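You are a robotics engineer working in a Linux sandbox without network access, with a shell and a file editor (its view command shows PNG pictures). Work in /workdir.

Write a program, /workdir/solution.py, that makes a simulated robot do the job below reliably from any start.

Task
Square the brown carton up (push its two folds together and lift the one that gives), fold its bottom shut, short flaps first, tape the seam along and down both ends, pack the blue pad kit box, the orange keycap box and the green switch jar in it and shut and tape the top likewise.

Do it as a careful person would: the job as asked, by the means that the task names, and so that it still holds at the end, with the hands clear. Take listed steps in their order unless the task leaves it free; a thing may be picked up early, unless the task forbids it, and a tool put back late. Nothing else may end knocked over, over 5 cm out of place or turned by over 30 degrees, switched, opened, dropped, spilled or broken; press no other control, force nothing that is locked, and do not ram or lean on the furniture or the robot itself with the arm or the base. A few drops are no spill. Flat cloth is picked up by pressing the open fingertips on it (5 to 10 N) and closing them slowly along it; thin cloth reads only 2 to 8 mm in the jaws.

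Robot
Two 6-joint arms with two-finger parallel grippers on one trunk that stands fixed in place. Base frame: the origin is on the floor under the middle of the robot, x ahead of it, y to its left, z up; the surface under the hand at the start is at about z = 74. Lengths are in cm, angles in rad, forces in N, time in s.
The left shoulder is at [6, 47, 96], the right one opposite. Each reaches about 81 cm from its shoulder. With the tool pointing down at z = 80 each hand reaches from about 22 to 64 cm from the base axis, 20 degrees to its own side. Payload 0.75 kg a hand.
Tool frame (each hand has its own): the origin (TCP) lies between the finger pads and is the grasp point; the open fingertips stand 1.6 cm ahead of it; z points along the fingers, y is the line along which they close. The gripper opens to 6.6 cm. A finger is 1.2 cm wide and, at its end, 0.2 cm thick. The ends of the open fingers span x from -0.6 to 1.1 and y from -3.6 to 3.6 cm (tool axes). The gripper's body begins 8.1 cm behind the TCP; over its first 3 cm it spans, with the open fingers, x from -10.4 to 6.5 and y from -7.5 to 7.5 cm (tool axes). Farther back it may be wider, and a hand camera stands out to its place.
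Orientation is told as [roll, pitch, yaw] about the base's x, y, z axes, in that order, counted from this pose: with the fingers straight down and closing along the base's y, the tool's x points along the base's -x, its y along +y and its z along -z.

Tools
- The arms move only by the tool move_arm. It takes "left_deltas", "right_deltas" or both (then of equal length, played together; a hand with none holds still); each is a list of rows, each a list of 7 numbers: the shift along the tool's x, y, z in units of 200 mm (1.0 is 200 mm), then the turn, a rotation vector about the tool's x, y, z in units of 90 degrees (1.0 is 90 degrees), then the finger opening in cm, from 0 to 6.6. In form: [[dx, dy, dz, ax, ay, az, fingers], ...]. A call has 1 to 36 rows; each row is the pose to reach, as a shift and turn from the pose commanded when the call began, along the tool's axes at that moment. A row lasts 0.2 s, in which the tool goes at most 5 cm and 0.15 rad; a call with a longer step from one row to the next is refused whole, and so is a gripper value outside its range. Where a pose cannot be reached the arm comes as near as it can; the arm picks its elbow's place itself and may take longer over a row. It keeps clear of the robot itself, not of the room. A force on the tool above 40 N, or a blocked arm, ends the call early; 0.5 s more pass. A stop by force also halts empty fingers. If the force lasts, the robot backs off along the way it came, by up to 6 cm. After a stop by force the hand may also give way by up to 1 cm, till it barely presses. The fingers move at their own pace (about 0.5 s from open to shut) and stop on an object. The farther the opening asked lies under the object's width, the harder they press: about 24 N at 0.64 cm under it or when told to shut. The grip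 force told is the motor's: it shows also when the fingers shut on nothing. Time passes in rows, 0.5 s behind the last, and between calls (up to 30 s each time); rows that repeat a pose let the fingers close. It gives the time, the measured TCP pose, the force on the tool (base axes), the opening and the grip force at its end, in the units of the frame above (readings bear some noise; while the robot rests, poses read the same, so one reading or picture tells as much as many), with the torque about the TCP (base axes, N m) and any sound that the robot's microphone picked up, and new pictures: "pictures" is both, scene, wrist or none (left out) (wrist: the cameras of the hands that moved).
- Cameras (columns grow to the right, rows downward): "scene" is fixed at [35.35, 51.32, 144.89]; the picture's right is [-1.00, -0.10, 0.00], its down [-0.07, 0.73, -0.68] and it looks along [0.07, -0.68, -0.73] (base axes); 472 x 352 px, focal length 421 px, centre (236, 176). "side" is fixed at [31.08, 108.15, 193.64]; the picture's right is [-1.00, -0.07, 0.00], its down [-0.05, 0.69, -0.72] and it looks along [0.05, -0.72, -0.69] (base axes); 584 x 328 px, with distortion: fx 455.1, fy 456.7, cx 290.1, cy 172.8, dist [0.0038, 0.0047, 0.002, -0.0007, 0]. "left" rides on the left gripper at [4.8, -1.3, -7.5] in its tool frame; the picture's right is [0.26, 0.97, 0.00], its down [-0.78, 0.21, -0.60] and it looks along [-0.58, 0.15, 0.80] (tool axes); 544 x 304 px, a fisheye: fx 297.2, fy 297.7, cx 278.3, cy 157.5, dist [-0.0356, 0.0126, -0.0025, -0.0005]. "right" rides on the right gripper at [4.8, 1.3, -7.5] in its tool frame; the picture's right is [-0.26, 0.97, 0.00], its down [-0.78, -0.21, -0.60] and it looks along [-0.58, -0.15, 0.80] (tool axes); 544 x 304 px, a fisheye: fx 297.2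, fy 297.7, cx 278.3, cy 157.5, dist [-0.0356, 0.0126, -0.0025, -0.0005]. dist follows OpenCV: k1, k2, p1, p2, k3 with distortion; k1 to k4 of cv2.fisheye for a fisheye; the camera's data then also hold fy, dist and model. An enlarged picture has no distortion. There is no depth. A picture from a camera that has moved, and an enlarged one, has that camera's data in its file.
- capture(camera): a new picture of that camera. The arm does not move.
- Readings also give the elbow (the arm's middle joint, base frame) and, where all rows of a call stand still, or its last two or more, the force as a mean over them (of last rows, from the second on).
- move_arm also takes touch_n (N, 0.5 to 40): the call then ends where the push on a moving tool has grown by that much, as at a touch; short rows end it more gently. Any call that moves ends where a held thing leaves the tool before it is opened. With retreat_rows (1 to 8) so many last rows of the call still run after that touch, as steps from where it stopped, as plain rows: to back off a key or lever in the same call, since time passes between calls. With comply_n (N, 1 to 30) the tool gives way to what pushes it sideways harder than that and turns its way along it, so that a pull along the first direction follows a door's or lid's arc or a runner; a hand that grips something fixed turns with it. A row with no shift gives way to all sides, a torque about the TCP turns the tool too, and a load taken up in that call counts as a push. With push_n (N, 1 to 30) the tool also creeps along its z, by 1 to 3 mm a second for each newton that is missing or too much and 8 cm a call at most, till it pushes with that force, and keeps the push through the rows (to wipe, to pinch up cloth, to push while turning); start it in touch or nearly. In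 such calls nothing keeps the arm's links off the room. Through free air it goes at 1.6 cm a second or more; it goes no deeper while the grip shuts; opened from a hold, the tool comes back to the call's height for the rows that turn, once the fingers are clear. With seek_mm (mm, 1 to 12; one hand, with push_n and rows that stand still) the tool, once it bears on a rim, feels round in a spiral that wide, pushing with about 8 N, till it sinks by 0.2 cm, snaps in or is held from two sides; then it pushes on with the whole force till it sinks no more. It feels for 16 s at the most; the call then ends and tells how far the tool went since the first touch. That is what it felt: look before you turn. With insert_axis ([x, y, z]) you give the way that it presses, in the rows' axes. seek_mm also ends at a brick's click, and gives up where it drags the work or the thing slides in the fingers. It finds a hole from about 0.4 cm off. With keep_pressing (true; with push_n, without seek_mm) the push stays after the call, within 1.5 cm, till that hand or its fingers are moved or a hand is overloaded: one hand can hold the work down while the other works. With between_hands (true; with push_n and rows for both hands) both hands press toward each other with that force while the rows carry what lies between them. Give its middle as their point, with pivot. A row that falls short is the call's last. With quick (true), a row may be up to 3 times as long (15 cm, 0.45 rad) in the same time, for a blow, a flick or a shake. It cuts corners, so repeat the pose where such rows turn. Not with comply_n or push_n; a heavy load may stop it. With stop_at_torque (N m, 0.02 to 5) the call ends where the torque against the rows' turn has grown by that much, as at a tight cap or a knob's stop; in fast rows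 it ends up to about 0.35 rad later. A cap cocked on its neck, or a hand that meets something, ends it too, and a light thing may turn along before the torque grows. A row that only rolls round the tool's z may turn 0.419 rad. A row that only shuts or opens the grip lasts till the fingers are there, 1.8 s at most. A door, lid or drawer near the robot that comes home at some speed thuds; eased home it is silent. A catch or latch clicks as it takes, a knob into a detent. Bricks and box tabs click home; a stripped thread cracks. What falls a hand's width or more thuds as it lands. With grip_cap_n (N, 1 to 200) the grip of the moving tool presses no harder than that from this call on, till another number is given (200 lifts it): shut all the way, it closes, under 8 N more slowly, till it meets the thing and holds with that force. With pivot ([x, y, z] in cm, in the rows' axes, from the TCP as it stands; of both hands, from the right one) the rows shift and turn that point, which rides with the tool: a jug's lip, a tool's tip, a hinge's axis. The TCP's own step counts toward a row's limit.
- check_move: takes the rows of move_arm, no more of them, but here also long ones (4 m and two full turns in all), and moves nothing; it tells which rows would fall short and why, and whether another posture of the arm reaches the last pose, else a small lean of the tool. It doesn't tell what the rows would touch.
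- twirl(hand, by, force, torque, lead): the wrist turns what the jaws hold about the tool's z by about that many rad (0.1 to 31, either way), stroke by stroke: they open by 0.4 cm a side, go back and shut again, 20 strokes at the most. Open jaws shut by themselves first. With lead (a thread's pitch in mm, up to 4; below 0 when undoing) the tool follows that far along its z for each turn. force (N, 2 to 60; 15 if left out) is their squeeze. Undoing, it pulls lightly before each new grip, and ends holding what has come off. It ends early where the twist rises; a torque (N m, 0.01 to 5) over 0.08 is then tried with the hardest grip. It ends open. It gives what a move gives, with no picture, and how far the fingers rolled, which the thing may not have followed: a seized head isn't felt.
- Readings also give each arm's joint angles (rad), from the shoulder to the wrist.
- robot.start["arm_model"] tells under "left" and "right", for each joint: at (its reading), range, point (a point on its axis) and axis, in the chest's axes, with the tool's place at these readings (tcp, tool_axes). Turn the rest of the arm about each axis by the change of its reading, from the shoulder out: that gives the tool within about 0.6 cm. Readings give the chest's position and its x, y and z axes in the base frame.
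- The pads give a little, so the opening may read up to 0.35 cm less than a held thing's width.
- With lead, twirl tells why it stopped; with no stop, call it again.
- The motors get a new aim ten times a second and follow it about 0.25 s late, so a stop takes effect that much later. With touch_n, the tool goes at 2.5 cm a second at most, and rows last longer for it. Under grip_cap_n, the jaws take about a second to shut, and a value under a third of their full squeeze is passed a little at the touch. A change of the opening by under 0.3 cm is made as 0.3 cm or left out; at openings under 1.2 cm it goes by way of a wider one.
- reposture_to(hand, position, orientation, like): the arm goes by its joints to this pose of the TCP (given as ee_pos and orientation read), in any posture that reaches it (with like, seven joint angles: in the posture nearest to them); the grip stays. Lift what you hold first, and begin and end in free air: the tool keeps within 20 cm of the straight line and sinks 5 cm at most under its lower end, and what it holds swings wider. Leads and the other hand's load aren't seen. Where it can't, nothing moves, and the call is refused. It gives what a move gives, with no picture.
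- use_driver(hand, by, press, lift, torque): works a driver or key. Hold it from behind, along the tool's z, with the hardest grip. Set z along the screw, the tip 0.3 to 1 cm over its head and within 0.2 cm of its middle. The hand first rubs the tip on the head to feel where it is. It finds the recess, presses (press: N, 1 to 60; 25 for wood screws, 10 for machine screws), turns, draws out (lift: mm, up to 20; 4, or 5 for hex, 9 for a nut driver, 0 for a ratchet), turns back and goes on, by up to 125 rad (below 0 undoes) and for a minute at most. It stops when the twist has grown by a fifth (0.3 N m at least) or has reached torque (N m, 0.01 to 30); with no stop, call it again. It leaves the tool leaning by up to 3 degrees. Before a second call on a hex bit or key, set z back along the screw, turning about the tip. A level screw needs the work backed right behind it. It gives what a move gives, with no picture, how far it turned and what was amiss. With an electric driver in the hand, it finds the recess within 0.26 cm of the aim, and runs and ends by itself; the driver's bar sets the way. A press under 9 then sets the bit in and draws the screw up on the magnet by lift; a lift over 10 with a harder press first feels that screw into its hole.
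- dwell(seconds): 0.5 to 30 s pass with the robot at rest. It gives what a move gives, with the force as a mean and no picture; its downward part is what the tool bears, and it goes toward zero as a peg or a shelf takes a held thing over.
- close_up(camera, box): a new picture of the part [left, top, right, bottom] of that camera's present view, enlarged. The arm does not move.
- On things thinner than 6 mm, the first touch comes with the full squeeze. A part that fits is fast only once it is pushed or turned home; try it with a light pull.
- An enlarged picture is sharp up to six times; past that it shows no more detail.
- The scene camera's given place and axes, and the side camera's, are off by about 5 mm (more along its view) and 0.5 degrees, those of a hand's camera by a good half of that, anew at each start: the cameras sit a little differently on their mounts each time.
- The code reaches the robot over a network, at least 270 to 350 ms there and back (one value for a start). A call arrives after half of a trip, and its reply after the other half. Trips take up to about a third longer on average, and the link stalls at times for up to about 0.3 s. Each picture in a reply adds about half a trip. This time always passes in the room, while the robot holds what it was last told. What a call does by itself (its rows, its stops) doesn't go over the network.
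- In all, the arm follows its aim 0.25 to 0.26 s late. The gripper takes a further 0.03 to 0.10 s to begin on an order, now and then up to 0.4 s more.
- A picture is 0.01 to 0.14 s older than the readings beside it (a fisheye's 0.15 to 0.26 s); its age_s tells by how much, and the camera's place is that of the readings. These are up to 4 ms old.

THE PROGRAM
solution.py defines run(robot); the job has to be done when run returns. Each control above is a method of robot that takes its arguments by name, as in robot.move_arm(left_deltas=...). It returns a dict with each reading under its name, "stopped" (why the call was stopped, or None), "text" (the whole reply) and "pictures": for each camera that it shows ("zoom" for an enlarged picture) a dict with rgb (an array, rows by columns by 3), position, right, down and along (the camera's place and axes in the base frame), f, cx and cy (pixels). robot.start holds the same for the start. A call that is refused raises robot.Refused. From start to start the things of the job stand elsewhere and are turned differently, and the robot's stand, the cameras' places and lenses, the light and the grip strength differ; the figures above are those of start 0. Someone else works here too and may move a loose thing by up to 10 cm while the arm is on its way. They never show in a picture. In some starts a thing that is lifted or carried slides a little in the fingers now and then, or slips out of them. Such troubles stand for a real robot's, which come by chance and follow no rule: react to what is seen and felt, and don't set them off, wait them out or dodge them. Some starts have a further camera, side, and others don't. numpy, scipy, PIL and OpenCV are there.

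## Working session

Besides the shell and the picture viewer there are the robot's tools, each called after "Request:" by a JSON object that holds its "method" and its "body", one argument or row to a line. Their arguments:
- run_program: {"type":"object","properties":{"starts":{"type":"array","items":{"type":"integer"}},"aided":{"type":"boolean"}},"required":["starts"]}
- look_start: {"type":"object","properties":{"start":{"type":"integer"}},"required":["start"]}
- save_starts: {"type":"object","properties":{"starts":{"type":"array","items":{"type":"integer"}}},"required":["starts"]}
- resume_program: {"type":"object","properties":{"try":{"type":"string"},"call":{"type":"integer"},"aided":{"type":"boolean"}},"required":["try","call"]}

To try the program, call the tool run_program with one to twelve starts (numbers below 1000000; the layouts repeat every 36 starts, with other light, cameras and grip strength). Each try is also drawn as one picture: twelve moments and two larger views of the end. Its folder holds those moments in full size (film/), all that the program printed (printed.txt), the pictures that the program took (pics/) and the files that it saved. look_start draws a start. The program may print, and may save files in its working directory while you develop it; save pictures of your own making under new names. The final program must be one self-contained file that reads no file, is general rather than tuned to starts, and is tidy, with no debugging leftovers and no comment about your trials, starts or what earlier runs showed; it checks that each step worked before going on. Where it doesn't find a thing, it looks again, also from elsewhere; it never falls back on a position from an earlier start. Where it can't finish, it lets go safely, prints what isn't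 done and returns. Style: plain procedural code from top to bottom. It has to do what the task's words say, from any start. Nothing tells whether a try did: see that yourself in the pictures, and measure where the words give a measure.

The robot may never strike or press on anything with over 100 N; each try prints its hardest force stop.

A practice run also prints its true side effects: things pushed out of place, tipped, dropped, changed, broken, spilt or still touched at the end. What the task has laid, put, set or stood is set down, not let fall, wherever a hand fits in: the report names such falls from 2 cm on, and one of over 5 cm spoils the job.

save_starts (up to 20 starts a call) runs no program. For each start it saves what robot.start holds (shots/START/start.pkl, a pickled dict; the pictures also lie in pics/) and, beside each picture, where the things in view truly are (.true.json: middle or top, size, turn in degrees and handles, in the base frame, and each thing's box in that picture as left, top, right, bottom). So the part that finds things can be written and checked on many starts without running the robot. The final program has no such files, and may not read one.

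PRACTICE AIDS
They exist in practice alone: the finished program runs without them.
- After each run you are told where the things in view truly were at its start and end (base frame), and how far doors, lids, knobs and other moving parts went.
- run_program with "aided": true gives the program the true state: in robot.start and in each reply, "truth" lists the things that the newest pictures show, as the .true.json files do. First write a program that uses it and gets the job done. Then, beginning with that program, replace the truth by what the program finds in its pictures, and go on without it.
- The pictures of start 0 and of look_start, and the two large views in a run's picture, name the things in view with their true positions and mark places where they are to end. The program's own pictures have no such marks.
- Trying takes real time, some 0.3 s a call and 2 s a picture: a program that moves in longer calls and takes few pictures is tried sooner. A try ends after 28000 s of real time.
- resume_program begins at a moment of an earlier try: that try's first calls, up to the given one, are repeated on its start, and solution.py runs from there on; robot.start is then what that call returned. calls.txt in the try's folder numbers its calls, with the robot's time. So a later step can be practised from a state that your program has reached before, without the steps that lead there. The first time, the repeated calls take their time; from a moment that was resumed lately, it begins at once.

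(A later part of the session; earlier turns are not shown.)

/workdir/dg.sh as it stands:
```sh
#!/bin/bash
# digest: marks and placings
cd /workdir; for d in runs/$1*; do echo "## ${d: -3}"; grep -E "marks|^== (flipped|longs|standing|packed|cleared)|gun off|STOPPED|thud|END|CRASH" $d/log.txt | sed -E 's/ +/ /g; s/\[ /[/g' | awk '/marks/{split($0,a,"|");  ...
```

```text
truly, at the start (base frame, cm): brown carton middle [46.0, -19.7, 74.2], turned -83.0 degrees; blue pad kit box middle [36.2, 16.8, 75.9], turned 95.0 degrees; brown carton inside top [41.6, -20.3, 81.8], turned -83.0 degrees; orange keycap box middle [44.4, 11.0, 75.3], turned -86.0 degrees; green switch jar middle [51.8, 7.1, 76.2], turned -95.0 degrees; brown carton front bottom flap middle [37.2, -20.8, 74.2], turned to 0.0 degrees (shut 90.0, open 0.0); brown carton left bottom flap middle [37.2, -17.2, 74.8], turned to 0.0 degrees (shut 90.0, open 0.0); brown carton back bottom flap middle [38.9, -35.7, 75.1], turned to 0.0 degrees (shut 90.0, open 0.0); brown carton left wall middle [45.6, -16.3, 74.8], turned to 2.0 degrees (shut 90.0, open 0.0); brown carton right bottom flap middle [39.7, -39.1, 74.4], turned to -0.0 degrees (shut 90.0, open 0.0); brown carton back wall middle [47.8, -34.6, 75.1], turned to 178.0 degrees (shut 90.0, open 0.0); brown carton right wall middle [48.2, -38.1, 74.4], turned to 2.0 degrees (shut 90.0, open 0.0); brown carton left top flap middle [54.1, -15.3, 74.8], turned to 0.0 degrees (shut 90.0, open 0.0); brown carton front top flap middle [54.9, -18.7, 74.2], turned to 0.0 degrees (shut 90.0, open 0.0); brown carton back top flap middle [56.6, -33.6, 75.1], turned to 0.0 degrees (shut 90.0, open 0.0); brown carton right top flap middle [56.6, -37.1, 74.4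], turned to -0.0 degrees (shut 90.0, open 0.0)
truly, at the end (base frame, cm): brown carton middle [38.7, 5.8, 79.2], turned -17.0 degrees; blue pad kit box middle [43.2, -2.8, 76.6], turned -105.0 degrees; orange keycap box middle [30.8, 0.1, 76.0], turned 75.0 degrees; green switch jar middle [37.1, 0.7, 76.6], turned 19.0 degrees; brown carton left top flap middle [29.6, 0.6, 83.9], turned to 90.0 degrees (shut 90.0, open 0.0); brown carton front top flap middle [37.6, 2.2, 84.3], turned to 90.3 degrees (shut 90.0, open 0.0); brown carton back top flap middle [35.7, -5.3, 84.3], turned to 90.3 degrees (shut 90.0, open 0.0); green cable middle [33.8, 43.5, 74.3]; brown carton left wall middle [26.0, 1.6, 79.2], turned to 88.6 degrees (shut 90.0, open 0.0); brown carton back wall middle [34.6, -9.0, 79.2], turned to 91.4 degrees (shut 90.0, open 0.0); brown carton right top flap middle [43.7, -3.8, 83.9], turned to 90.0 degrees (shut 90.0, open 0.0); brown carton left bottom flap middle [29.6, 0.6, 74.5], turned to 89.7 degrees (shut 90.0, open 0.0); brown carton front bottom flap middle [37.6, 2.2, 74.2], turned to 90.0 degrees (shut 90.0, open 0.0)
truly, parts that move: brown carton front bottom flap turns from 90 (shut) to 0 (open) degrees: 0 at the start, -3.4 to 90.3 on the way, 90 at the end; brown carton left bottom flap turns from 90 (shut) to 0 (open) degrees: 0 at the start, 0 to 152.8 on the way, 89.7 at the end; brown carton back bottom flap turns from 90 (shut) to 0 (open) degrees: 0 at the start, -2.2 to 90.3 on the way, 90 at the end; brown carton left wall turns from 90 (shut) to 0 (open) degrees: 2 at the start, 2 to 135 on the way, 88.6 at the end; brown carton right bottom flap turns from 90 (shut) to 0 (open) degrees: -0 at the start, -0 to 151.1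 on the way, 89.7 at the end; brown carton back wall turns from 90 (shut) to 0 (open) degrees: 178 at the start, 45 to 178 on the way, 91.4 at the end; brown carton right wall turns from 90 (shut) to 0 (open) degrees: 2 at the start, 2 to 135 on the way, 88.6 at the end; brown carton left top flap turns from 90 (shut) to 0 (open) degrees: 0 at the start, -1.8 to 147.6 on the way, 90 at the end
The carton is packed, shut and taped.

start 230: the program ran to its end; ended at 1903 s after 1066 calls; force stops 0; side effects: none; picture: runs/106_start230/film.png
truly, at the start (base frame, cm): brown carton middle [46.5, -7.2, 74.2], turned -89.0 degrees; blue pad kit box middle [36.4, 26.7, 75.9], turned -45.0 degrees; brown carton inside top [42.1, -7.3, 81.8], turned -89.0 degrees; orange keycap box middle [48.4, 14.1, 75.3], turned 97.0 degrees; green switch jar middle [58.0, 15.0, 76.2], turned -88.0 degrees; brown carton left bottom flap middle [37.9, -3.9, 74.8], turned to 0.0 degrees (shut 90.0, open 0.0); brown carton left wall middle [46.4, -3.7, 74.8], turned to 2.0 degrees (shut 90.0, open 0.0); brown carton front bottom flap middle [37.6, -7.4, 74.2], turned to 0.0 degrees (shut 90.0, open 0.0); brown carton back bottom flap middle [38.0, -22.4, 75.1], turned to 0.0 degrees (shut 90.0, open 0.0); brown carton left top flap middle [54.9, -3.5, 74.8], turned to 0.0 degrees (shut 90.0, open 0.0); brown carton right bottom flap middle [38.5, -25.9, 74.4], turned to -0.0 degrees (shut 90.0, open 0.0); brown carton back wall middle [46.9, -22.2, 75.1], turned to 178.0 degrees (shut 90.0, open 0.0); brown carton front top flap middle [55.4, -7.0, 74.2], turned to 0.0 degrees (shut 90.0, open 0.0); brown carton right wall middle [46.9, -25.8, 74.4],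 turned to 2.0 degrees (shut 90.0, open 0.0); brown carton back top flap middle [55.7, -22.0, 75.1], turned to 0.0 degrees (shut 90.0, open 0.0)
truly, at the end (base frame, cm): brown carton middle [38.3, 5.1, 79.2], turned -11.0 degrees; blue pad kit box middle [43.0, -3.8, 76.6], turned 79.0 degrees; orange keycap box middle [30.2, -0.8, 76.0], turned -101.0 degrees; green switch jar middle [36.6, -0.7, 76.6], turned 23.0 degrees; brown carton front top flap middle [37.6, 1.4, 84.3], turned to 90.3 degrees (shut 90.0, open 0.0); brown carton back top flap middle [36.0, -6.2, 84.3], turned to 90.3 degrees (shut 90.0, open 0.0); brown carton left top flap middle [29.6, -1.0, 83.9], turned to 90.0 degrees (shut 90.0, open 0.0); brown carton back wall middle [35.3, -10.0, 79.2], turned to 89.8 degrees (shut 90.0, open 0.0); brown carton left wall middle [25.8, -0.3, 79.2], turned to 90.2 degrees (shut 90.0, open 0.0); brown carton right top flap middle [44.0, -3.8, 83.9], turned to 90.0 degrees (shut 90.0, open 0.0); red tape gun middle [50.4, -42.1, 76.9], turned -7.0 degrees; brown carton front bottom flap middle [37.6, 1.4, 74.2], turned to 90.0 degrees (shut 90.0, open 0.0); brown carton left bottom flap middle [29.6, -1.0, 74.5], turned to 89.7 degrees (shut 90.0, open 0.0); green cable middle [38.8, 53.5, 74.3]; brown carton back bottom flap middle [36.0, -6.2, 74.2], turned to 90.0 degrees (shut 90.0, open 0.0)
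truly, parts that move: brown carton left bottom flap turns from 90 (shut) to 0 (open) degrees: 0 at the start, 0 to 151.9 on the way, 89.7 at the end; brown carton left wall turns from 90 (shut) to 0 (open) degrees: 2 at the start, 2 to 135 on the way, 90.2 at the end; brown carton front bottom flap turns from 90 (shut) to 0 (open) degrees: 0 at the start, -6.4 to 90.4 on the way, 90 at the end; brown carton back bottom flap turns from 90 (shut) to 0 (open) degrees: 0 at the start, -5.2 to 90.4 on the way, 90 at the end; brown carton left top flap turns from 90 (shut) to 0 (open) degrees: 0 at the start, -1.5 to 139.8 on the way, 90 at the end; brown carton right bottom flap turns from 90 (shut) to 0 (open) degrees: -0 at the start, -0 to 154.2 on the way, 89.7 at the end; brown carton back wall turns from 90 (shut) to 0 (open) degrees: 178 at the start, 45 to 178 on the way, 89.8 at the end; brown carton front top flap turns from 90 (shut) to 0 (open) degrees: 0 at the start, -65 to 90.3 on the way, 90.3 at the end
The carton is packed, shut and taped.

start 231: the program ran to its end; ended at 2031 s after 1105 calls; force stops 0; side effects: none; picture: runs/106_start231/film.png
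truly, at the start (base frame, cm): brown carton middle [40.2, -7.3, 74.2], turned -99.0 degrees; blue pad kit box middle [30.3, 13.4, 75.9], turned -7.0 degrees; brown carton inside top [35.8, -6.6, 81.8], turned -99.0 degrees; orange keycap box middle [45.1, 15.6, 75.3], turned -55.0 degrees; green switch jar middle [56.1, 13.6, 76.2], turned -89.0 degrees; brown carton back bottom flap middle [29.0, -20.6, 75.1], turned to 0.0 degrees (shut 90.0, open 0.0); brown carton back wall middle [37.8, -22.1, 75.1], turned to 178.0 degrees (shut 90.0, open 0.0); brown carton front bottom flap middle [31.5, -5.8, 74.2], turned to 0.0 degrees (shut 90.0, open 0.0); brown carton left bottom flap middle [32.4, -2.4, 74.8], turned to 0.0 degrees (shut 90.0, open 0.0); brown carton left wall middle [40.8, -3.8, 74.8], turned to 2.0 degrees (shut 90.0, open 0.0); green plug middle [43.4, 43.5, 74.5], turned -90.0 degrees; brown carton back top flap middle [46.6, -23.5, 75.1], turned to 0.0 degrees (shut 90.0, open 0.0); brown carton front top flap middle [49.0, -8.7, 74.2], turned to 0.0 degrees (shut 90.0, open 0.0); brown carton left top flap middle [49.2, -5.2, 74.8], turned to 0.0 degrees (shut 90.0, open 0.0); green cable middle [33.8, 48.5, 74.3]; second keyboard half middle [54.8, 48.7, 76.1], turned -90.0 degrees
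truly, at the end (base frame, cm): brown carton middle [37.4, 4.6, 79.2], turned -12.0 degrees; blue pad kit box middle [42.1, -4.1, 76.6], turned 78.0 degrees; orange keycap box middle [29.5, -1.9, 76.0], turned 75.0 degrees; green switch jar middle [36.0, -0.9, 76.6], turned 22.0 degrees; brown carton front top flap middle [36.6, 0.9, 84.3], turned to 90.2 degrees (shut 90.0, open 0.0); brown carton back top flap middle [34.9, -6.6, 84.3], turned to 90.3 degrees (shut 90.0, open 0.0); brown carton left top flap middle [28.5, -1.3, 83.9], turned to 90.0 degrees (shut 90.0, open 0.0); brown carton back wall middle [34.0, -10.4, 79.2], turned to 89.7 degrees (shut 90.0, open 0.0); brown carton left wall middle [24.8, -0.5, 79.2], turned to 90.3 degrees (shut 90.0, open 0.0); green cable middle [33.8, 48.5, 74.3]; green plug middle [43.4, 43.5, 74.5], turned -90.0 degrees; brown carton right top flap middle [42.9, -4.4, 83.9], turned to 90.0 degrees (shut 90.0, open 0.0); brown carton front bottom flap middle [36.6, 0.9, 74.2], turned to 90.0 degrees (shut 90.0, open 0.0); red tape gun middle [50.7, -48.0, 76.9], turned -10.0 degrees; brown carton back bottom flap middle [34.9, -6.6, 74.2], turned to 90.0 degrees (shut 90.0, open 0.0)
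truly, parts that move: brown carton back bottom flap turns from 90 (shut) to 0 (open) degrees: 0 at the start, -3 to 90.3 on the way, 90 at the end; brown carton back wall turns from 90 (shut) to 0 (open) degrees: 178 at the start, 45 to 178 on the way, 89.7 at the end; brown carton front bottom flap turns from 90 (shut) to 0 (open) degrees: 0 at the start, -3.6 to 90.3 on the way, 90 at the end; brown carton left bottom flap turns from 90 (shut) to 0 (open) degrees: 0 at the start, 0 to 151.7 on the way, 89.7 at the end; brown carton left wall turns from 90 (shut) to 0 (open) degrees: 2 at the start, 2 to 135 on the way, 90.3 at the end; brown carton back top flap turns from 90 (shut) to 0 (open) degrees: 0 at the start, -73.7 to 90.3 on the way, 90.3 at the end; brown carton front top flap turns from 90 (shut) to 0 (open) degrees: 0 at the start, -66.4 to 90.3 on the way, 90.2 at the end; brown carton left top flap turns from 90 (shut) to 0 (open) degrees: 0 at the start, -1.6 to 141.5 on the way, 90 at the end
The carton is packed, shut and taped.
```

```bash
cd /workdir; ls; ./dg.sh 106 2>&1 | cut -c1-220 | head -120
```

```text
__pycache__
alld.sh
build.py
calib.py
cstat.py
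dev.py
dg.sh
dm.py
dry.py
e1.py
e2.py
e3.py
ed.py
final.py
last.sh
lg.sh
lib.py
mont.py
pics
rect.py
reg.py
runs
scan.py
search.py
search2.py
search3.py
sheet.py
shots
snd.py
solution.py
src
start0
t1.py
t10.py
t11.py
t12.py
t13.py
t14.py
t15.py
t16.py
t17.py
t18.py
t19.py
t2.py
t20.py
t21.py
t22.py
t23.py
t24.py
t25.py
t3.py
t30.py
t31.py
t32.py
t33.py
t34.py
t4.py
t40.py
t41.py
t5.py
t50.py
t51.py
t52.py
t53.py
t54.py
t55.py
t56.py
t57.py
t58.py
t59.py
t6.py
t60.py
t61.py
t62.py
t63.py
t64.py
t65.py
t7.py
t70.py
t71.py
t72.py
t73.py
t74.py
t8.py
t9.py
t9b.py
topview.py
tp.sh
v
vt.py
## 220
cleared t=154; standing t=548; longs t=631; g[-1.5 -1 ] 2; M 25 24 27 25 | 9@24 | 0 0 0 0
g[-2.1 -0.8] 4; M 24 24 25 24 | 34@18 | 87 81 79 79
flipped t=1277; packed t=1371; packed t=1432; packed t=1492; longs t=1597; g[-1.5 -1.3] 2; M 25 27 24 27 | 13@24 | 0 0 0 5
g[-2.1 -0.9] 3; M 25 26 28 27 | 41@17 | 31 24 21 17
END []; 
## 221
cleared t=159; standing t=417; longs t=524; g[0.5 1.3] 4; M 27 28 29 28 | 3@24 | 0 0 0 0
g[0.9 1.3] 2; M 24 25 27 26 | 48@20 | 78 75 67 67
flipped t=1137; packed t=1231; packed t=1292; packed t=1355; longs t=1460; g[1.1 1.6] 6; M 30 30 29 28 | 11@24 | 0 0 0 7
g[0.5 1.5] 5; M 28 28 28 26 | 45@20 | 23 25 24 26
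END []; 
## 222
cleared t=118; standing t=328; longs t=442; g[0.1 -0.1] 1; M 24 24 26 26 | 33@24 | 0 0 0 0
g[0.1 -0.2] 2; M 23 25 24 23 | 50@17 | 98 96 94 97
flipped t=986; packed t=1076; packed t=1140; packed t=1197; longs t=1295; g[0.1 -0.1] 1; M 25 24 26 26 | 16@24 | 0 0 0 11
g[0 -0] 2; M 22 24 24 25 | 49@17 | 64 61 56 46
END []; 
## 223
cleared t=156; standing t=363; longs t=446; g[0.9 -0 ] 2; M 29 28 29 29 | 13@24 | 0 0 0 0
g[0.7 -0.1] 2; M 24 24 23 26 | 63@17 | 94 85 80 72
flipped t=1152; packed t=1248; packed t=1307; packed t=1373; longs t=1508; g[1.3 -0 ] 2; M 26 28 27 28 | 18@24 | 0 0 0 13
g[0.5 0.3] 3; M 25 28 28 26 | 48@19 | 29 22 22 25
END []; 
## 224
STOP87(left) cleared t=179; STOP171(force) standing t=397; longs t=506; g[-0.4 -0.2] 3;  gun off home [-0.3 -0.1] 3; M 24 25 25 25 | 2@24 | 0 0 0 0
g[-0.8 -0 ] 3; M 24 25 26 25 | 55@18 | 75 71 66 63
flipped t=1219; packed t=1309; packed t=1366; packed t=1421; longs t=1519; g[-1.1 -0.1] 2; M 25 24 26 27 | 12@24 | 0 0 0 9
g[-0.8 -0.1] 2; M 25 25 26 23 | 41@20 | 19 26 25 30
END []; 
## 225
cleared t=78; standing t=300; longs t=384; g[-0.7 -0.5] 0; M 19 20 20 19 | 2@24 | 0 0 0 0
g[-0.1 0.5] -2; M 20 21 22 21 | 34@19 | 79 77 80 78
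flipped t=953; packed t=1043; packed t=1105; packed t=1183; longs t=1317; g[-0.6 -0.4] 0; M 19 19 20 20 | 12@24 | 0 0 0 18
g[-0.7 -0.3] 0; M 19 21 22 20 | 49@18 | 41 40 32 24
END []; 
## 226
cleared t=166; STOP195(left) standing t=389; longs t=539; STOP342(left) STOP384(left) STOP472(left) g[-1.8 -2.3] -6; M 17 19 19 19 | 43@17 | 0 0 0 0
g[0.2 -0.4] -7; M 17 18 18 18 | 38@17 | 75 67 67 65
flipped t=1325; packed t=1419; packed t=1479; packed t=1539; longs t=1677; g[0.6 -0.6] -7; M 23 24 23 24 | 10@24 | 0 0 0 5
g[0.6 -0.5] -6; M 19 21 21 20 | 46@17 | 54 49 45 42
END []; 
## 227
STOP97(force) cleared t=213; standing t=435; longs t=515; g[0.1 -0.2] 3; M 23 24 25 22 | 0@23 | 0 0 0 0
g[0.3 0 ] 3; M 24 24 24 23 | 64@16 | 53 48 46 41
flipped t=1109; packed t=1207; packed t=1271; packed t=1331; longs t=1437; g[0.2 -0.1] 3; M 22 23 23 23 | 10@24 | 0 0 0 18
STOP1015(left) g[-0.6 0 ] 3; M 21 22 22 21 | 63@16 | 24 26 28 31
END []; 
## 228
cleared t=147; standing t=355; longs t=436; g[-0.7 0.1] 2; M 21 23 23 22 | 2@24 | 0 0 0 0
g[-0.4 -0.5] 5; M 21 21 23 22 | 49@18 | 86 70 79 74
flipped t=1078; STOP645(left) STOP671(left) packed t=1243; packed t=1301; packed t=1359; longs t=1458; g[-0.5 0.1] 4; M 25 24 24 25 | 7@24 | 0 0 3 8
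g[-0.5 0.4] 3; M 24 22 22 22 | 44@19 | 57 42 42 24
END []; 
## 229
STOP86(left) cleared t=143; standing t=402; longs t=483; g[-0.5 -0.7] 3; M 23 24 24 26 | 3@24 | 0 0 0 0
STOP467(left) g[-0.6 -0.8] 3; M 23 25 25 24 | 45@18 | 93 87 84 76
flipped t=1101; packed t=1190; packed t=1248; packed t=1305; longs t=1406; THUD865 STOP865(left) g[-3.9 -10 ] 1;  gun off home [-1.3 0 ] 2; M 27 27 26 26 | 9@24 | 0 0 0 2
g[-0.2 -0.5] 3; M 26 26 24 24 | 38@19 | 43 36 31 24
END []; 
## 230
cleared t=116; standing t=334; longs t=449; g[0 -0.8] -8; M 22 23 23 22 | 20@24 | 0 0 1 0
g[-0.3 -0.1] -5; M 19 22 22 22 | 44@18 | 85 81 77 74
flipped t=1022; packed t=1118; packed t=1177; packed t=1239; longs t=1372; g[0.2 -0.5] -5; M 23 25 25 25 | 15@24 | 0 0 0 12
g[-0 -0.5] -6; M 22 23 25 23 | 39@18 | 47 47 40 36
END []; 
## 231
cleared t=132; standing t=350; longs t=469; g[0.4 -0.1] 1; M 22 23 24 24 | 10@24 | 0 0 0 0
g[-0.1 0.1] 3; M 24 25 24 24 | 49@18 | 81 77 78 72
flipped t=1115; packed t=1215; packed t=1278; packed t=1338; longs t=1440; g[0.7 0 ] 2; M 26 26 27 28 | 12@24 | 0 0 0 9
g[-0.3 0.2] 3; M 24 25 26 25 | 51@17 | 28 25 12 16
END []; 
```

```bash
cd /workdir; cat final.py; cat dg.sh; ls runs/106_start220 | head; ls runs/106_start220/pics | tail -8; wc -l src/*.py solution.py
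```

```text
import re
src=''.join(open(f'/workdir/src/{p}.py').read() for p in ('a_motion','b_vision','b_find','c_job','d_main'))
out=''.join(l.replace('#final ','') for l in src.splitlines(True) if not l.rstrip().endswith('#dev'))
open('/workdir/solution.py','w').write(out); print(len(out.splitlines()),'lines')
#!/bin/bash
# digest: marks and placings
cd /workdir; for d in runs/$1*; do echo "## ${d: -3}"; grep -E "marks|^== (flipped|longs|standing|packed|cleared)|gun off|STOPPED|thud|END|CRASH" $d/log.txt | sed -E 's/ +/ /g; s/\[ /[/g' | awk '/marks/{split($0,a,"|"); n=split(a[2],b," "); m=999; for(i=1;i<=n;i++) if(b[i]<m){m=b[i];k=i}; printf "M%s| %d@%d |%s\n",a[1],m,k,a[3]; next} /STOPPED/{printf "STOP%s(%s) ", $2, substr($0,length($0)-75,0) ($0~/left the tool/?"left":$0~/force/?"force":"?"); next} /thud/{printf "THUD%s ",$2; next} {printf "%s; ", $0}' | sed -E 's/ marks//; s/call [0-9]+ //g; s/== //g; s/ gun off home /g/; s/\.([] ])/\1/g'; echo; done
calls.txt
data
film
film.png
log.txt
pics
printed.txt
s01_closed.png
s02_closed.png
s03_closed.png
949_scene.json
949_scene.png
987_left.json
987_left.png
988_right.json
988_right.png
989_scene.json
989_scene.png
   305 src/a_motion.py
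   343 src/b_find.py
   154 src/b_truth.py
   246 src/b_vision.py
  1114 src/c_job.py
    44 src/d_main.py
    72 src/devhead.py
    21 src/t_probe.py
    20 src/t_x.py
  2278 solution.py
  4597 total
```

```bash
cd /workdir; for s in "224 171" "227 97"; do set -- $s; echo "#### $1"; grep -n "STOPPED" runs/106_start$1/log.txt | cut -c1-260; n=$(grep -nE "^ *$2 |^#?$2 " runs/106_start$1/log.txt | head -1 | cut -d: -f1); echo $n; done; grep -n -B14 -A8 "STOPPED" runs/106_start227/log.txt | cut -c1-230 | head -50
```

```text
#### 224
22:  STOPPED 87 stopped in row 1 (left hand): the held thing left the tool; the commanded pose is now the measured one
39:  STOPPED 171 stopped in row 2 (right hand): the force on the tool passed its limit at 40 N (the readings are from after the

#### 227
22:  STOPPED 97 stopped in row 5 (left hand): the force on the tool passed its limit at 54 N (the readings are from after the 
264:  STOPPED 1015 stopped in row 9 (right hand): the held thing left the tool; the commanded pose is now the measured one

8-  #5 blue  (array([26.5, 13.9]), 79, 5.4) None
9-  took blue l p=[26.1 13.9 77.8] err=[-0.4  0.5 -0.8] F=[ 0.  0. -9.] o=5.36 g=11.3
10-aside blue [26.5 13.9] [33.4 33. ]
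11-  #6 blue  (array([33.5, 33.8]), 4, 5.4) None
12-  #7 orang (array([36.6, 20.2]), 81, 4.8) None
13-  #8 orang None None
14-  #9 orang (array([28.1, 21.4]), 81, 4.8) None
15-  #10 green (array([50.3, 14.4]), 0, 5.0) None
16-  #11 green (array([50.3, 14.3]), 0, 5.0) None
17-  took gree l p=[50.5 14.3 78.7] err=[-0.1  0.2 -1.1] F=[-1. -0. -5.] o=4.87 g=10.8
18-aside gree [50.3 14.3] [50.3 17.8]
19-  #12 green (array([49.9, 18.3]), 0, 5.0) None
20-  #13 orang (array([26. , 21.6]), 80, 4.8) None
21-  #14 orang (array([25.8, 21.6]), 80, 4.8) None
22:  STOPPED 97 stopped in row 5 (left hand): the force on the tool passed its limit at 54 N (the readings are from after the 
23-  took oran l p=[26.5 20.4 77.1] err=[0. 0. 0.] F=[ 1. -3.  5.] o=6.57 g=0.1
24-  #15 orang (array([28.4, 21.5]), 82, 4.8) None
25-  #16 orang (array([27.3, 21.7]), 82, 4.8) None
26-  #17 orang (array([26.6, 21.6]), 81, 4.8) None
27-  took oran l p=[26.5 20.2 77.2] err=[ 0.1 -0.1 -0.2] F=[ 4. -3. -8.] o=4.71 g=11.0
28-aside oran [26.6 21.6] [45.1 28.1]
29-  #18 orang (array([46.5, 29.4]), 47, 4.8) None
30-== cleared call 126 t=213
--
250-  dragged r p=[41.7 -9.2 86.1] err=[0.3 0.2 0.8] F=[-9. -9. 10.] o=0.0 g=17.6
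251-  #81 standing [ 36.2  -1.6 -21.4  91.   90.   90.   90.   90. ] share 0.97
252-placed? [1.2 0.9] -7
253-  press l p=[31.3  6.  85.9] err=[-0.1 -0.1  0.8] F=[ 0.  0. 17.] o=0.0 g=17.5
254-  press r p=[41.7 -9.5 86.1] err=[0.3 0.1 0.8] F=[-1. -2. 14.] o=0.0 g=18.3
255-  dragged l p=[30.4  4.6 86. ] err=[1.5 0.5 0.9] F=[ 0. 10.  7.] o=0.0 g=18.6
256-  dragged r p=[42.  -9.5 86. ] err=[ 0.6 -0.1  0.7] F=[-8. -9.  9.] o=0.0 g=18.3
257-  #82 standing [ 35.7  -1.9 -15.6  91.   90.   90.   90.   90. ] share 0.94
258-placed? [0.7 0.6] -2
259-== ready call 1001 t=1827
260-  #83 gun (array([ 49.3, -49.9]), -10, 0) None
261-  #84 gun (array([ 50.1, -49.2]), -11, 0) None
262-  #85 gun (array([ 49.4, -49.7]), -12, 0) None
263-  TEXT 1015 stopped in row 9 (right hand): the held thing left the tool; the commanded pose is now the measured one
264:  STOPPED 1015 stopped in row 9 (right hand): the held thing left the tool; the commanded pose is now the measured one
265-  gun up r p=[ 44.8 -50.6  86.8] err=[-0.1  0.  -0.1] F=[-2. -1. -0.] o=5.05 g=0.2
266-  #86 gun (array([ 48.3, -52.7]), -18, 0) None
267-  #87 gun (array([ 49.2, -52.5]), -19, 0) None
268-  #88 gun (array([ 49.2, -53.2]), -19, 0) None
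269-  gun up r p=[ 43.9 -53.2  86.4] err=[-0.3  0.1 -0.6] F=[ 4.  0. -9.] o=2.17 g=22.2
270-  #89 side 0.87 [16.  -2.4  2.4  4.2 20.4] share 0.78
271-  hold l p=[29.4 -0.2 86.6] err=[ 0.2 -0.4  1.6] F=[-4.  2. 20.] o=4.09 g=2.7
272-  #90 front [14.4  1.6  0.7 -2.8 16.8] share 0.00
```

```bash
cd /workdir; cat src/a_motion.py
```

```text
"""Squares a flat carton up, shuts and tapes its bottom, packs three things in it, and shuts and tapes its top.

Lengths are in cm and angles in degrees, but for joint angles. A pose is a position and a matrix of tool axes; a way point adds the fingers' opening.
Of the lying carton, c is the middle of the wall that it lies on and u that wall's direction, from the left fold to the right one.
Of the standing carton, c is the middle of its foot, f the direction of its seam, away from the robot, and l the direction to the left.
"""
import cv2
import numpy as np
from scipy.optimize import least_squares
from scipy.spatial import ConvexHull
from scipy.spatial.transform import Rotation as Rot

TABLE = 74.0
OPEN = 6.6
HANDS = ('left', 'right')
SIDE = {'left': 1, 'right': -1}
UP = np.array([0.0, 0.0, 1.0])
DOWN_AXES = np.diag([-1.0, 1.0, -1.0])
LAG = np.array([0.0045, 0.007, 0.008, 0.003, 0.002, 0.002])
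LOW = np.array([-3.05, -1.815, 0.035, -3.05, 0.0, -3.05])
HIGH = np.array([3.05, 1.22, 3.1, 3.05, 2.2, 3.05])
REACH = 58.5
HAND_HULL = np.array([(x, y, z) for x in (-6, -11.3) for y in (-2.2, 2.2) for z in (-9.5, -13.8)]
                     + [(x, y, z) for x in (-2, 2) for y in (-7.5, 7.5) for z in (-8.1, -11.3)]
                     + [(6.3, y, z) for y in (-2, 2) for z in (-7.3, -9.4)] + [(0, 0, 1.6)])
LENGTH, WIDTH, WALL, FLAP, BOARD, LID = 22.0, 15.0, 10.1, 7.7, 0.35, 1.0
ITEMS = {'blue pad kit box': (13.0, 5.4, 3.8), 'orange keycap box': (12.0, 4.8, 2.6), 'green switch jar': (5.0, 5.0, 4.5)}
GUN_GRIP, GUN_ROLL, GUN_ROLLER = np.array([(-5.3, -1.75, 0), (3.55, 0.9, 0), (14.1, -5.0, 0)])
S = {}


class Failed(Exception):
    """A step that could not be done."""


def need(ok, what):
    if not ok:
        raise Failed(what)


# ---------------------------------------------------------------- geometry

def vec(*a):
    return np.array(a, float)


def unit(v):
    v = np.asarray(v, float)
    return v / np.linalg.norm(v)


def at(p, z):
    return vec(p[0], p[1], z)


def sin(deg):
    return np.sin(np.radians(deg))


def cos(deg):
    return np.cos(np.radians(deg))


def tan(deg):
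    return np.tan(np.radians(deg))


def way(deg):
    return vec(cos(deg), sin(deg), 0)


def heading(v):
    return np.degrees(np.arctan2(v[1], v[0]))


def wrap(deg, period=360):
    return (deg + period / 2) % period - period / 2


def turn(axis, deg):
    return Rot.from_rotvec(unit(axis) * np.radians(deg)).as_matrix()


def axes(z, x):
    z = unit(z)
    y = unit(np.cross(z, x))
    return np.column_stack([np.cross(y, z), y, z])


def tip(p, r, g=None, y=0.0):
    """The way point that puts the fingers' end, y across from their middle, at p."""
    return p - r @ vec(0.4, y, 1.6), r, g


def blend(a, b, t):
    return a[0] + t * (b[0] - a[0]), a[1] @ Rot.from_rotvec(t * Rot.from_matrix(a[1].T @ b[1]).as_rotvec()).as_matrix()


def gap(a, b):
    return np.linalg.norm(a[0] - b[0]), Rot.from_matrix(a[1].T @ b[1]).magnitude()


# ---------------------------------------------------------------- arms

def shoulder(hand):
    return vec(6, 47 * SIDE[hand], 96)


def forward(hand, q):
    """The tool's pose at these angles of waist, shoulder, elbow, forearm, wrist and tool."""
    base = Rot.from_euler('Z', -SIDE[hand] * q[0])
    fore = base * Rot.from_euler('Y', q[1] + q[2] - np.pi / 2)
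    m = (fore * Rot.from_euler('XYX', [-SIDE[hand] * q[3], q[4], -SIDE[hand] * q[5]])).as_matrix()
    upper = (base * Rot.from_euler('Y', q[1] + 0.196)).apply(vec(0, 0, 30.58))
    return shoulder(hand) + upper + fore.apply(vec(30, 0, 0)) + 20 * m[:, 0], np.column_stack([-m[:, 2], m[:, 1], m[:, 0]])


def stretch(hand, p, r):
    return np.linalg.norm(p - 20 * r[:, 2] - shoulder(hand))


def joints(hand, p, r):
    w = p - 20 * r[:, 2] - shoulder(hand)
    az = np.arctan2(w[1], w[0])
    a, b = 30.58, 30.0
    d = min(np.linalg.norm(w), a + b - 1e-3)
    lean = np.pi / 2 - np.arcsin(unit(w)[2]) - np.arccos((a * a + d * d - b * b) / (2 * a * d))
    bend = np.pi - np.arccos((a * a + b * b - d * d) / (2 * a * b))
    fore = Rot.from_euler('ZY', [az, lean + bend - np.pi / 2]).as_matrix()
    q = Rot.from_matrix(fore.T @ np.column_stack([r[:, 2], r[:, 1], -r[:, 0]])).as_euler('XYX')
    return vec(-SIDE[hand] * az, lean - 0.196, bend + 0.196, -SIDE[hand] * q[0], q[1], -SIDE[hand] * q[2])


def reachable(hand, p, r, margin=0.1):
    q, hull = joints(hand, p, r), p + HAND_HULL @ r.T
    off_platform = np.all((hull[:, 0] > 21) | (hull[:, 2] > 85))
    return bool(stretch(hand, p, r) <= REACH and off_platform and np.all((q > LOW + margin) & (q < HIGH - margin)))


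def within_reach(hand, p, r):
    """The pose, leant toward the arm's shoulder as far as it has to be."""
    axis = np.cross(UP, shoulder(hand) - p)
    return next((p, turn(axis, lean) @ r) for lean in range(0, 41, 2) if stretch(hand, p, turn(axis, lean) @ r) < REACH or lean == 40)


def pose(hand):
    return reading(S['reply'], hand)


def reading(reply, hand):
    return vec(*reply[hand + '_ee_pos']), Rot.from_euler('xyz', reply[hand + '_orientation']).as_matrix() @ DOWN_AXES


def opening(hand):
    return S['reply'][hand + '_opening']


def lead(hand, p, r):
    """The command that brings the soft arm to this pose: each joint is led by the lag of its friction."""
    q = joints(hand, p, r)
    S['sense'][hand] = np.clip(S['sense'][hand] + (q - joints(hand, *S['aim'][hand])) / 0.003, -1, 1)
    S['aim'][hand] = (p, r)
    a, b = forward(hand, q), forward(hand, q + LAG * S['sense'][hand] + S['bias'][hand])
    S['cmd'][hand] = (p + b[0] - a[0], b[1] @ a[1].T @ r)
    return S['cmd'][hand]


def move(left=None, right=None, step=3.0, spin=0.11, **options):
    """Plays way points (position, axes, opening; None keeps a value) in step; tells why it stopped, if it did."""
    paths = {h: p if isinstance(p, list) else [p] for h, p in zip(HANDS, (left, right)) if p is not None}
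    rows = {h: [] for h in paths}
    last = {h: (*S['aim'][h], S['grip'][h]) for h in paths}
    for i in range(max(map(len, paths.values()))):
        goal = {}
        for h, path in paths.items():
            point = (*path[min(i, len(path) - 1)], None)
            goal[h] = tuple(last[h][k] if point[k] is None else point[k] for k in range(3))
        gaps = np.max([gap(last[h], goal[h]) for h in paths], axis=0)
        n = int(max(1, np.ceil(gaps[0] / step - 1e-6), np.ceil(gaps[1] / spin - 1e-6)))
        for h in paths:
            rows[h] += [(*blend(last[h], goal[h], k / n), goal[h][2]) for k in range(1, n + 1)]
        last = goal
    for i in range(0, max(map(len, rows.values())), 36):
        deltas = {h + '_deltas': [] for h in paths}
        for h in paths:
            p0, r0 = S['cmd'][h]
            for p, r, S['grip'][h] in rows[h][i:i + 36]:
                before, goal = S['cmd'][h], lead(h, p, r)
                p, r = S['cmd'][h] = blend(before, goal, 1 / max(1, *(gap(before, goal) / vec(4.8, 0.146))))
                row = np.r_[r0.T @ (p - p0) / 20, Rot.from_matrix(r0.T @ r).as_rotvec() / (np.pi / 2), S['grip'][h]]
                deltas[h + '_deltas'].append(row.tolist())
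        reply = S['reply'] = S['robot'].move_arm(**deltas, **options)
        S['rips'] += reply['text'].count(' rip')
        if reply['stopped'] or 'out of reach' in reply['text']:
            for h in paths:
                S['aim'][h], S['sense'][h] = pose(h), np.zeros(6)
                lead(h, *pose(h))
            return reply['stopped'] or 'out of reach'
    return None


def shifted(hand, by, g=None):
    p, r = S['aim'][hand]
    return p + by, r, g


def fingers(g, hands, **options):
    move(**{h: [(None, None, g)] * 2 for h in hands}, **options)


def wait(seconds):
    while seconds > 0:
        S['reply'] = S['robot'].dwell(seconds=float(np.clip(seconds, 0.5, 30)))
        seconds -= 30


def swing(hand, p, r, g=None):
    """A path through free air on which the joints turn evenly."""
    a, b = joints(hand, *S['aim'][hand]), joints(hand, p, r)
    return [(*forward(hand, a + t * (b - a)), g) for t in np.linspace(0, 1, 7)[1:]]


def travel(**goals):
    """Goes through free air, and goes on where only the arm's reach has held it back."""
    for _ in range(3):
        stopped = move(**{h: swing(h, *goal) for h, goal in goals.items()}, step=3.8)
        if stopped != 'out of reach' or all(gap(pose(h), goal)[0] < 2 for h, goal in goals.items()):
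            break
    return stopped


def reposture(hand, p, r):
    """Goes by the joints; afterwards the commanded pose is known exactly."""
    S['aim'][hand], S['sense'][hand] = (p, r), np.zeros(6)
    p, r = lead(hand, p, r)
    try:
        S['reply'] = S['robot'].reposture_to(hand=hand, position=p.tolist(), like=np.insert(joints(hand, p, r), 2, 0).tolist(),
                                             orientation=Rot.from_matrix(r @ DOWN_AXES).as_euler('xyz').tolist())
    except S['robot'].Refused:
        S['aim'][hand] = pose(hand)
        lead(hand, *pose(hand))


def settle(hands=HANDS):
    """In free air: trims each arm's sag until it rests where it is aimed."""
    for _ in range(3):
        off = [h for h in hands if gap(pose(h), S['aim'][h])[0] > 0.15]
        if not off:
            return
        for h in off:
            miss = np.clip(joints(h, *S['aim'][h]) - joints(h, *pose(h)), -0.015, 0.015) * vec(1, 1, 1, 0, 1, 0)
            back = miss * S['sense'][h] < 0
            S['bias'][h] = np.clip(S['bias'][h] + np.where(back, 0.5, 0.9) * miss, -0.04, 0.04)
            S['sense'][h] = np.where(back & (abs(miss) > 0.002), np.sign(miss), S['sense'][h])
        move(**{h: (None, None) for h in off})


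def held_up(hand):
    """How far the hand is kept above its aim."""
    return pose(hand)[0][2] - S['aim'][hand][0][2]


def bear_down(hands, press, most=3.5):
    """Lowers the hands in small steps until they no longer follow and are kept up by press; tells whether they are."""
    lag = dict.fromkeys(hands, 0.5)
    for _ in range(int(most / 0.25)):
        before = {h: pose(h)[0][2] for h in hands if held_up(h) - lag[h] < press}
        if not before or move(**{h: shifted(h, -0.25 * UP) for h in before}):
            return True
        lag.update({h: held_up(h) for h in before if before[h] - pose(h)[0][2] > 0.13})
    return False


def go_clear(**goals):
    """Lifts the hands above everything on the table and takes them, open, to these poses."""
    low = {h: within_reach(h, at(S['aim'][h][0], 104), S['aim'][h][1]) for h in goals if S['aim'][h][0][2] < 103}
    if low:
        move(**low)
    travel(**{h: (*goal, OPEN) for h, goal in goals.items()})
    for h in goals:
        reposture(h, *goals[h])


def rest(*hands):
    go_clear(**{h: (vec(27, 30 * SIDE[h] - 3, 108), axes(-UP, way(150 * SIDE[h]))) for h in hands})


def look_pose(hand, eye, target):
    """The pose that has the hand's camera at eye, with the target between its open fingers."""
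    place, lens = S['mount'][hand]
    r = axes(target - eye, -UP) @ axes(lens[:, 2] - 0.14 * lens[:, 1], vec(1, 0, 0)).T
    return eye - r @ place, r


def begin(robot):
    S.update(robot=robot, reply=robot.start, cmd={}, aim={}, grip={}, sense={}, mount={}, white={}, items={}, flaws=[], rips=0)
    S['bias'] = dict.fromkeys(HANDS, vec(0, -0.002, -0.006, 0, 0, 0))
    S['error'] = dict.fromkeys(HANDS + ('scene',), np.zeros(6))
    S['doubt'] = dict.fromkeys(HANDS, vec(2.5, 2.5, 2.5, 0.4, 0.4, 0.4)) | {'scene': np.full(6, 0.3)}
    for h in HANDS:
        (p, r), picture = pose(h), robot.start['pictures'][h]
        S['mount'][h] = (r.T @ (picture['position'] - p), r.T @ np.column_stack([picture[k] for k in ('right', 'down', 'along')]))
    for h in HANDS:
        S['grip'][h] = float(np.clip(opening(h), 0, OPEN))
        reposture(h, pose(h)[0], DOWN_AXES)
```

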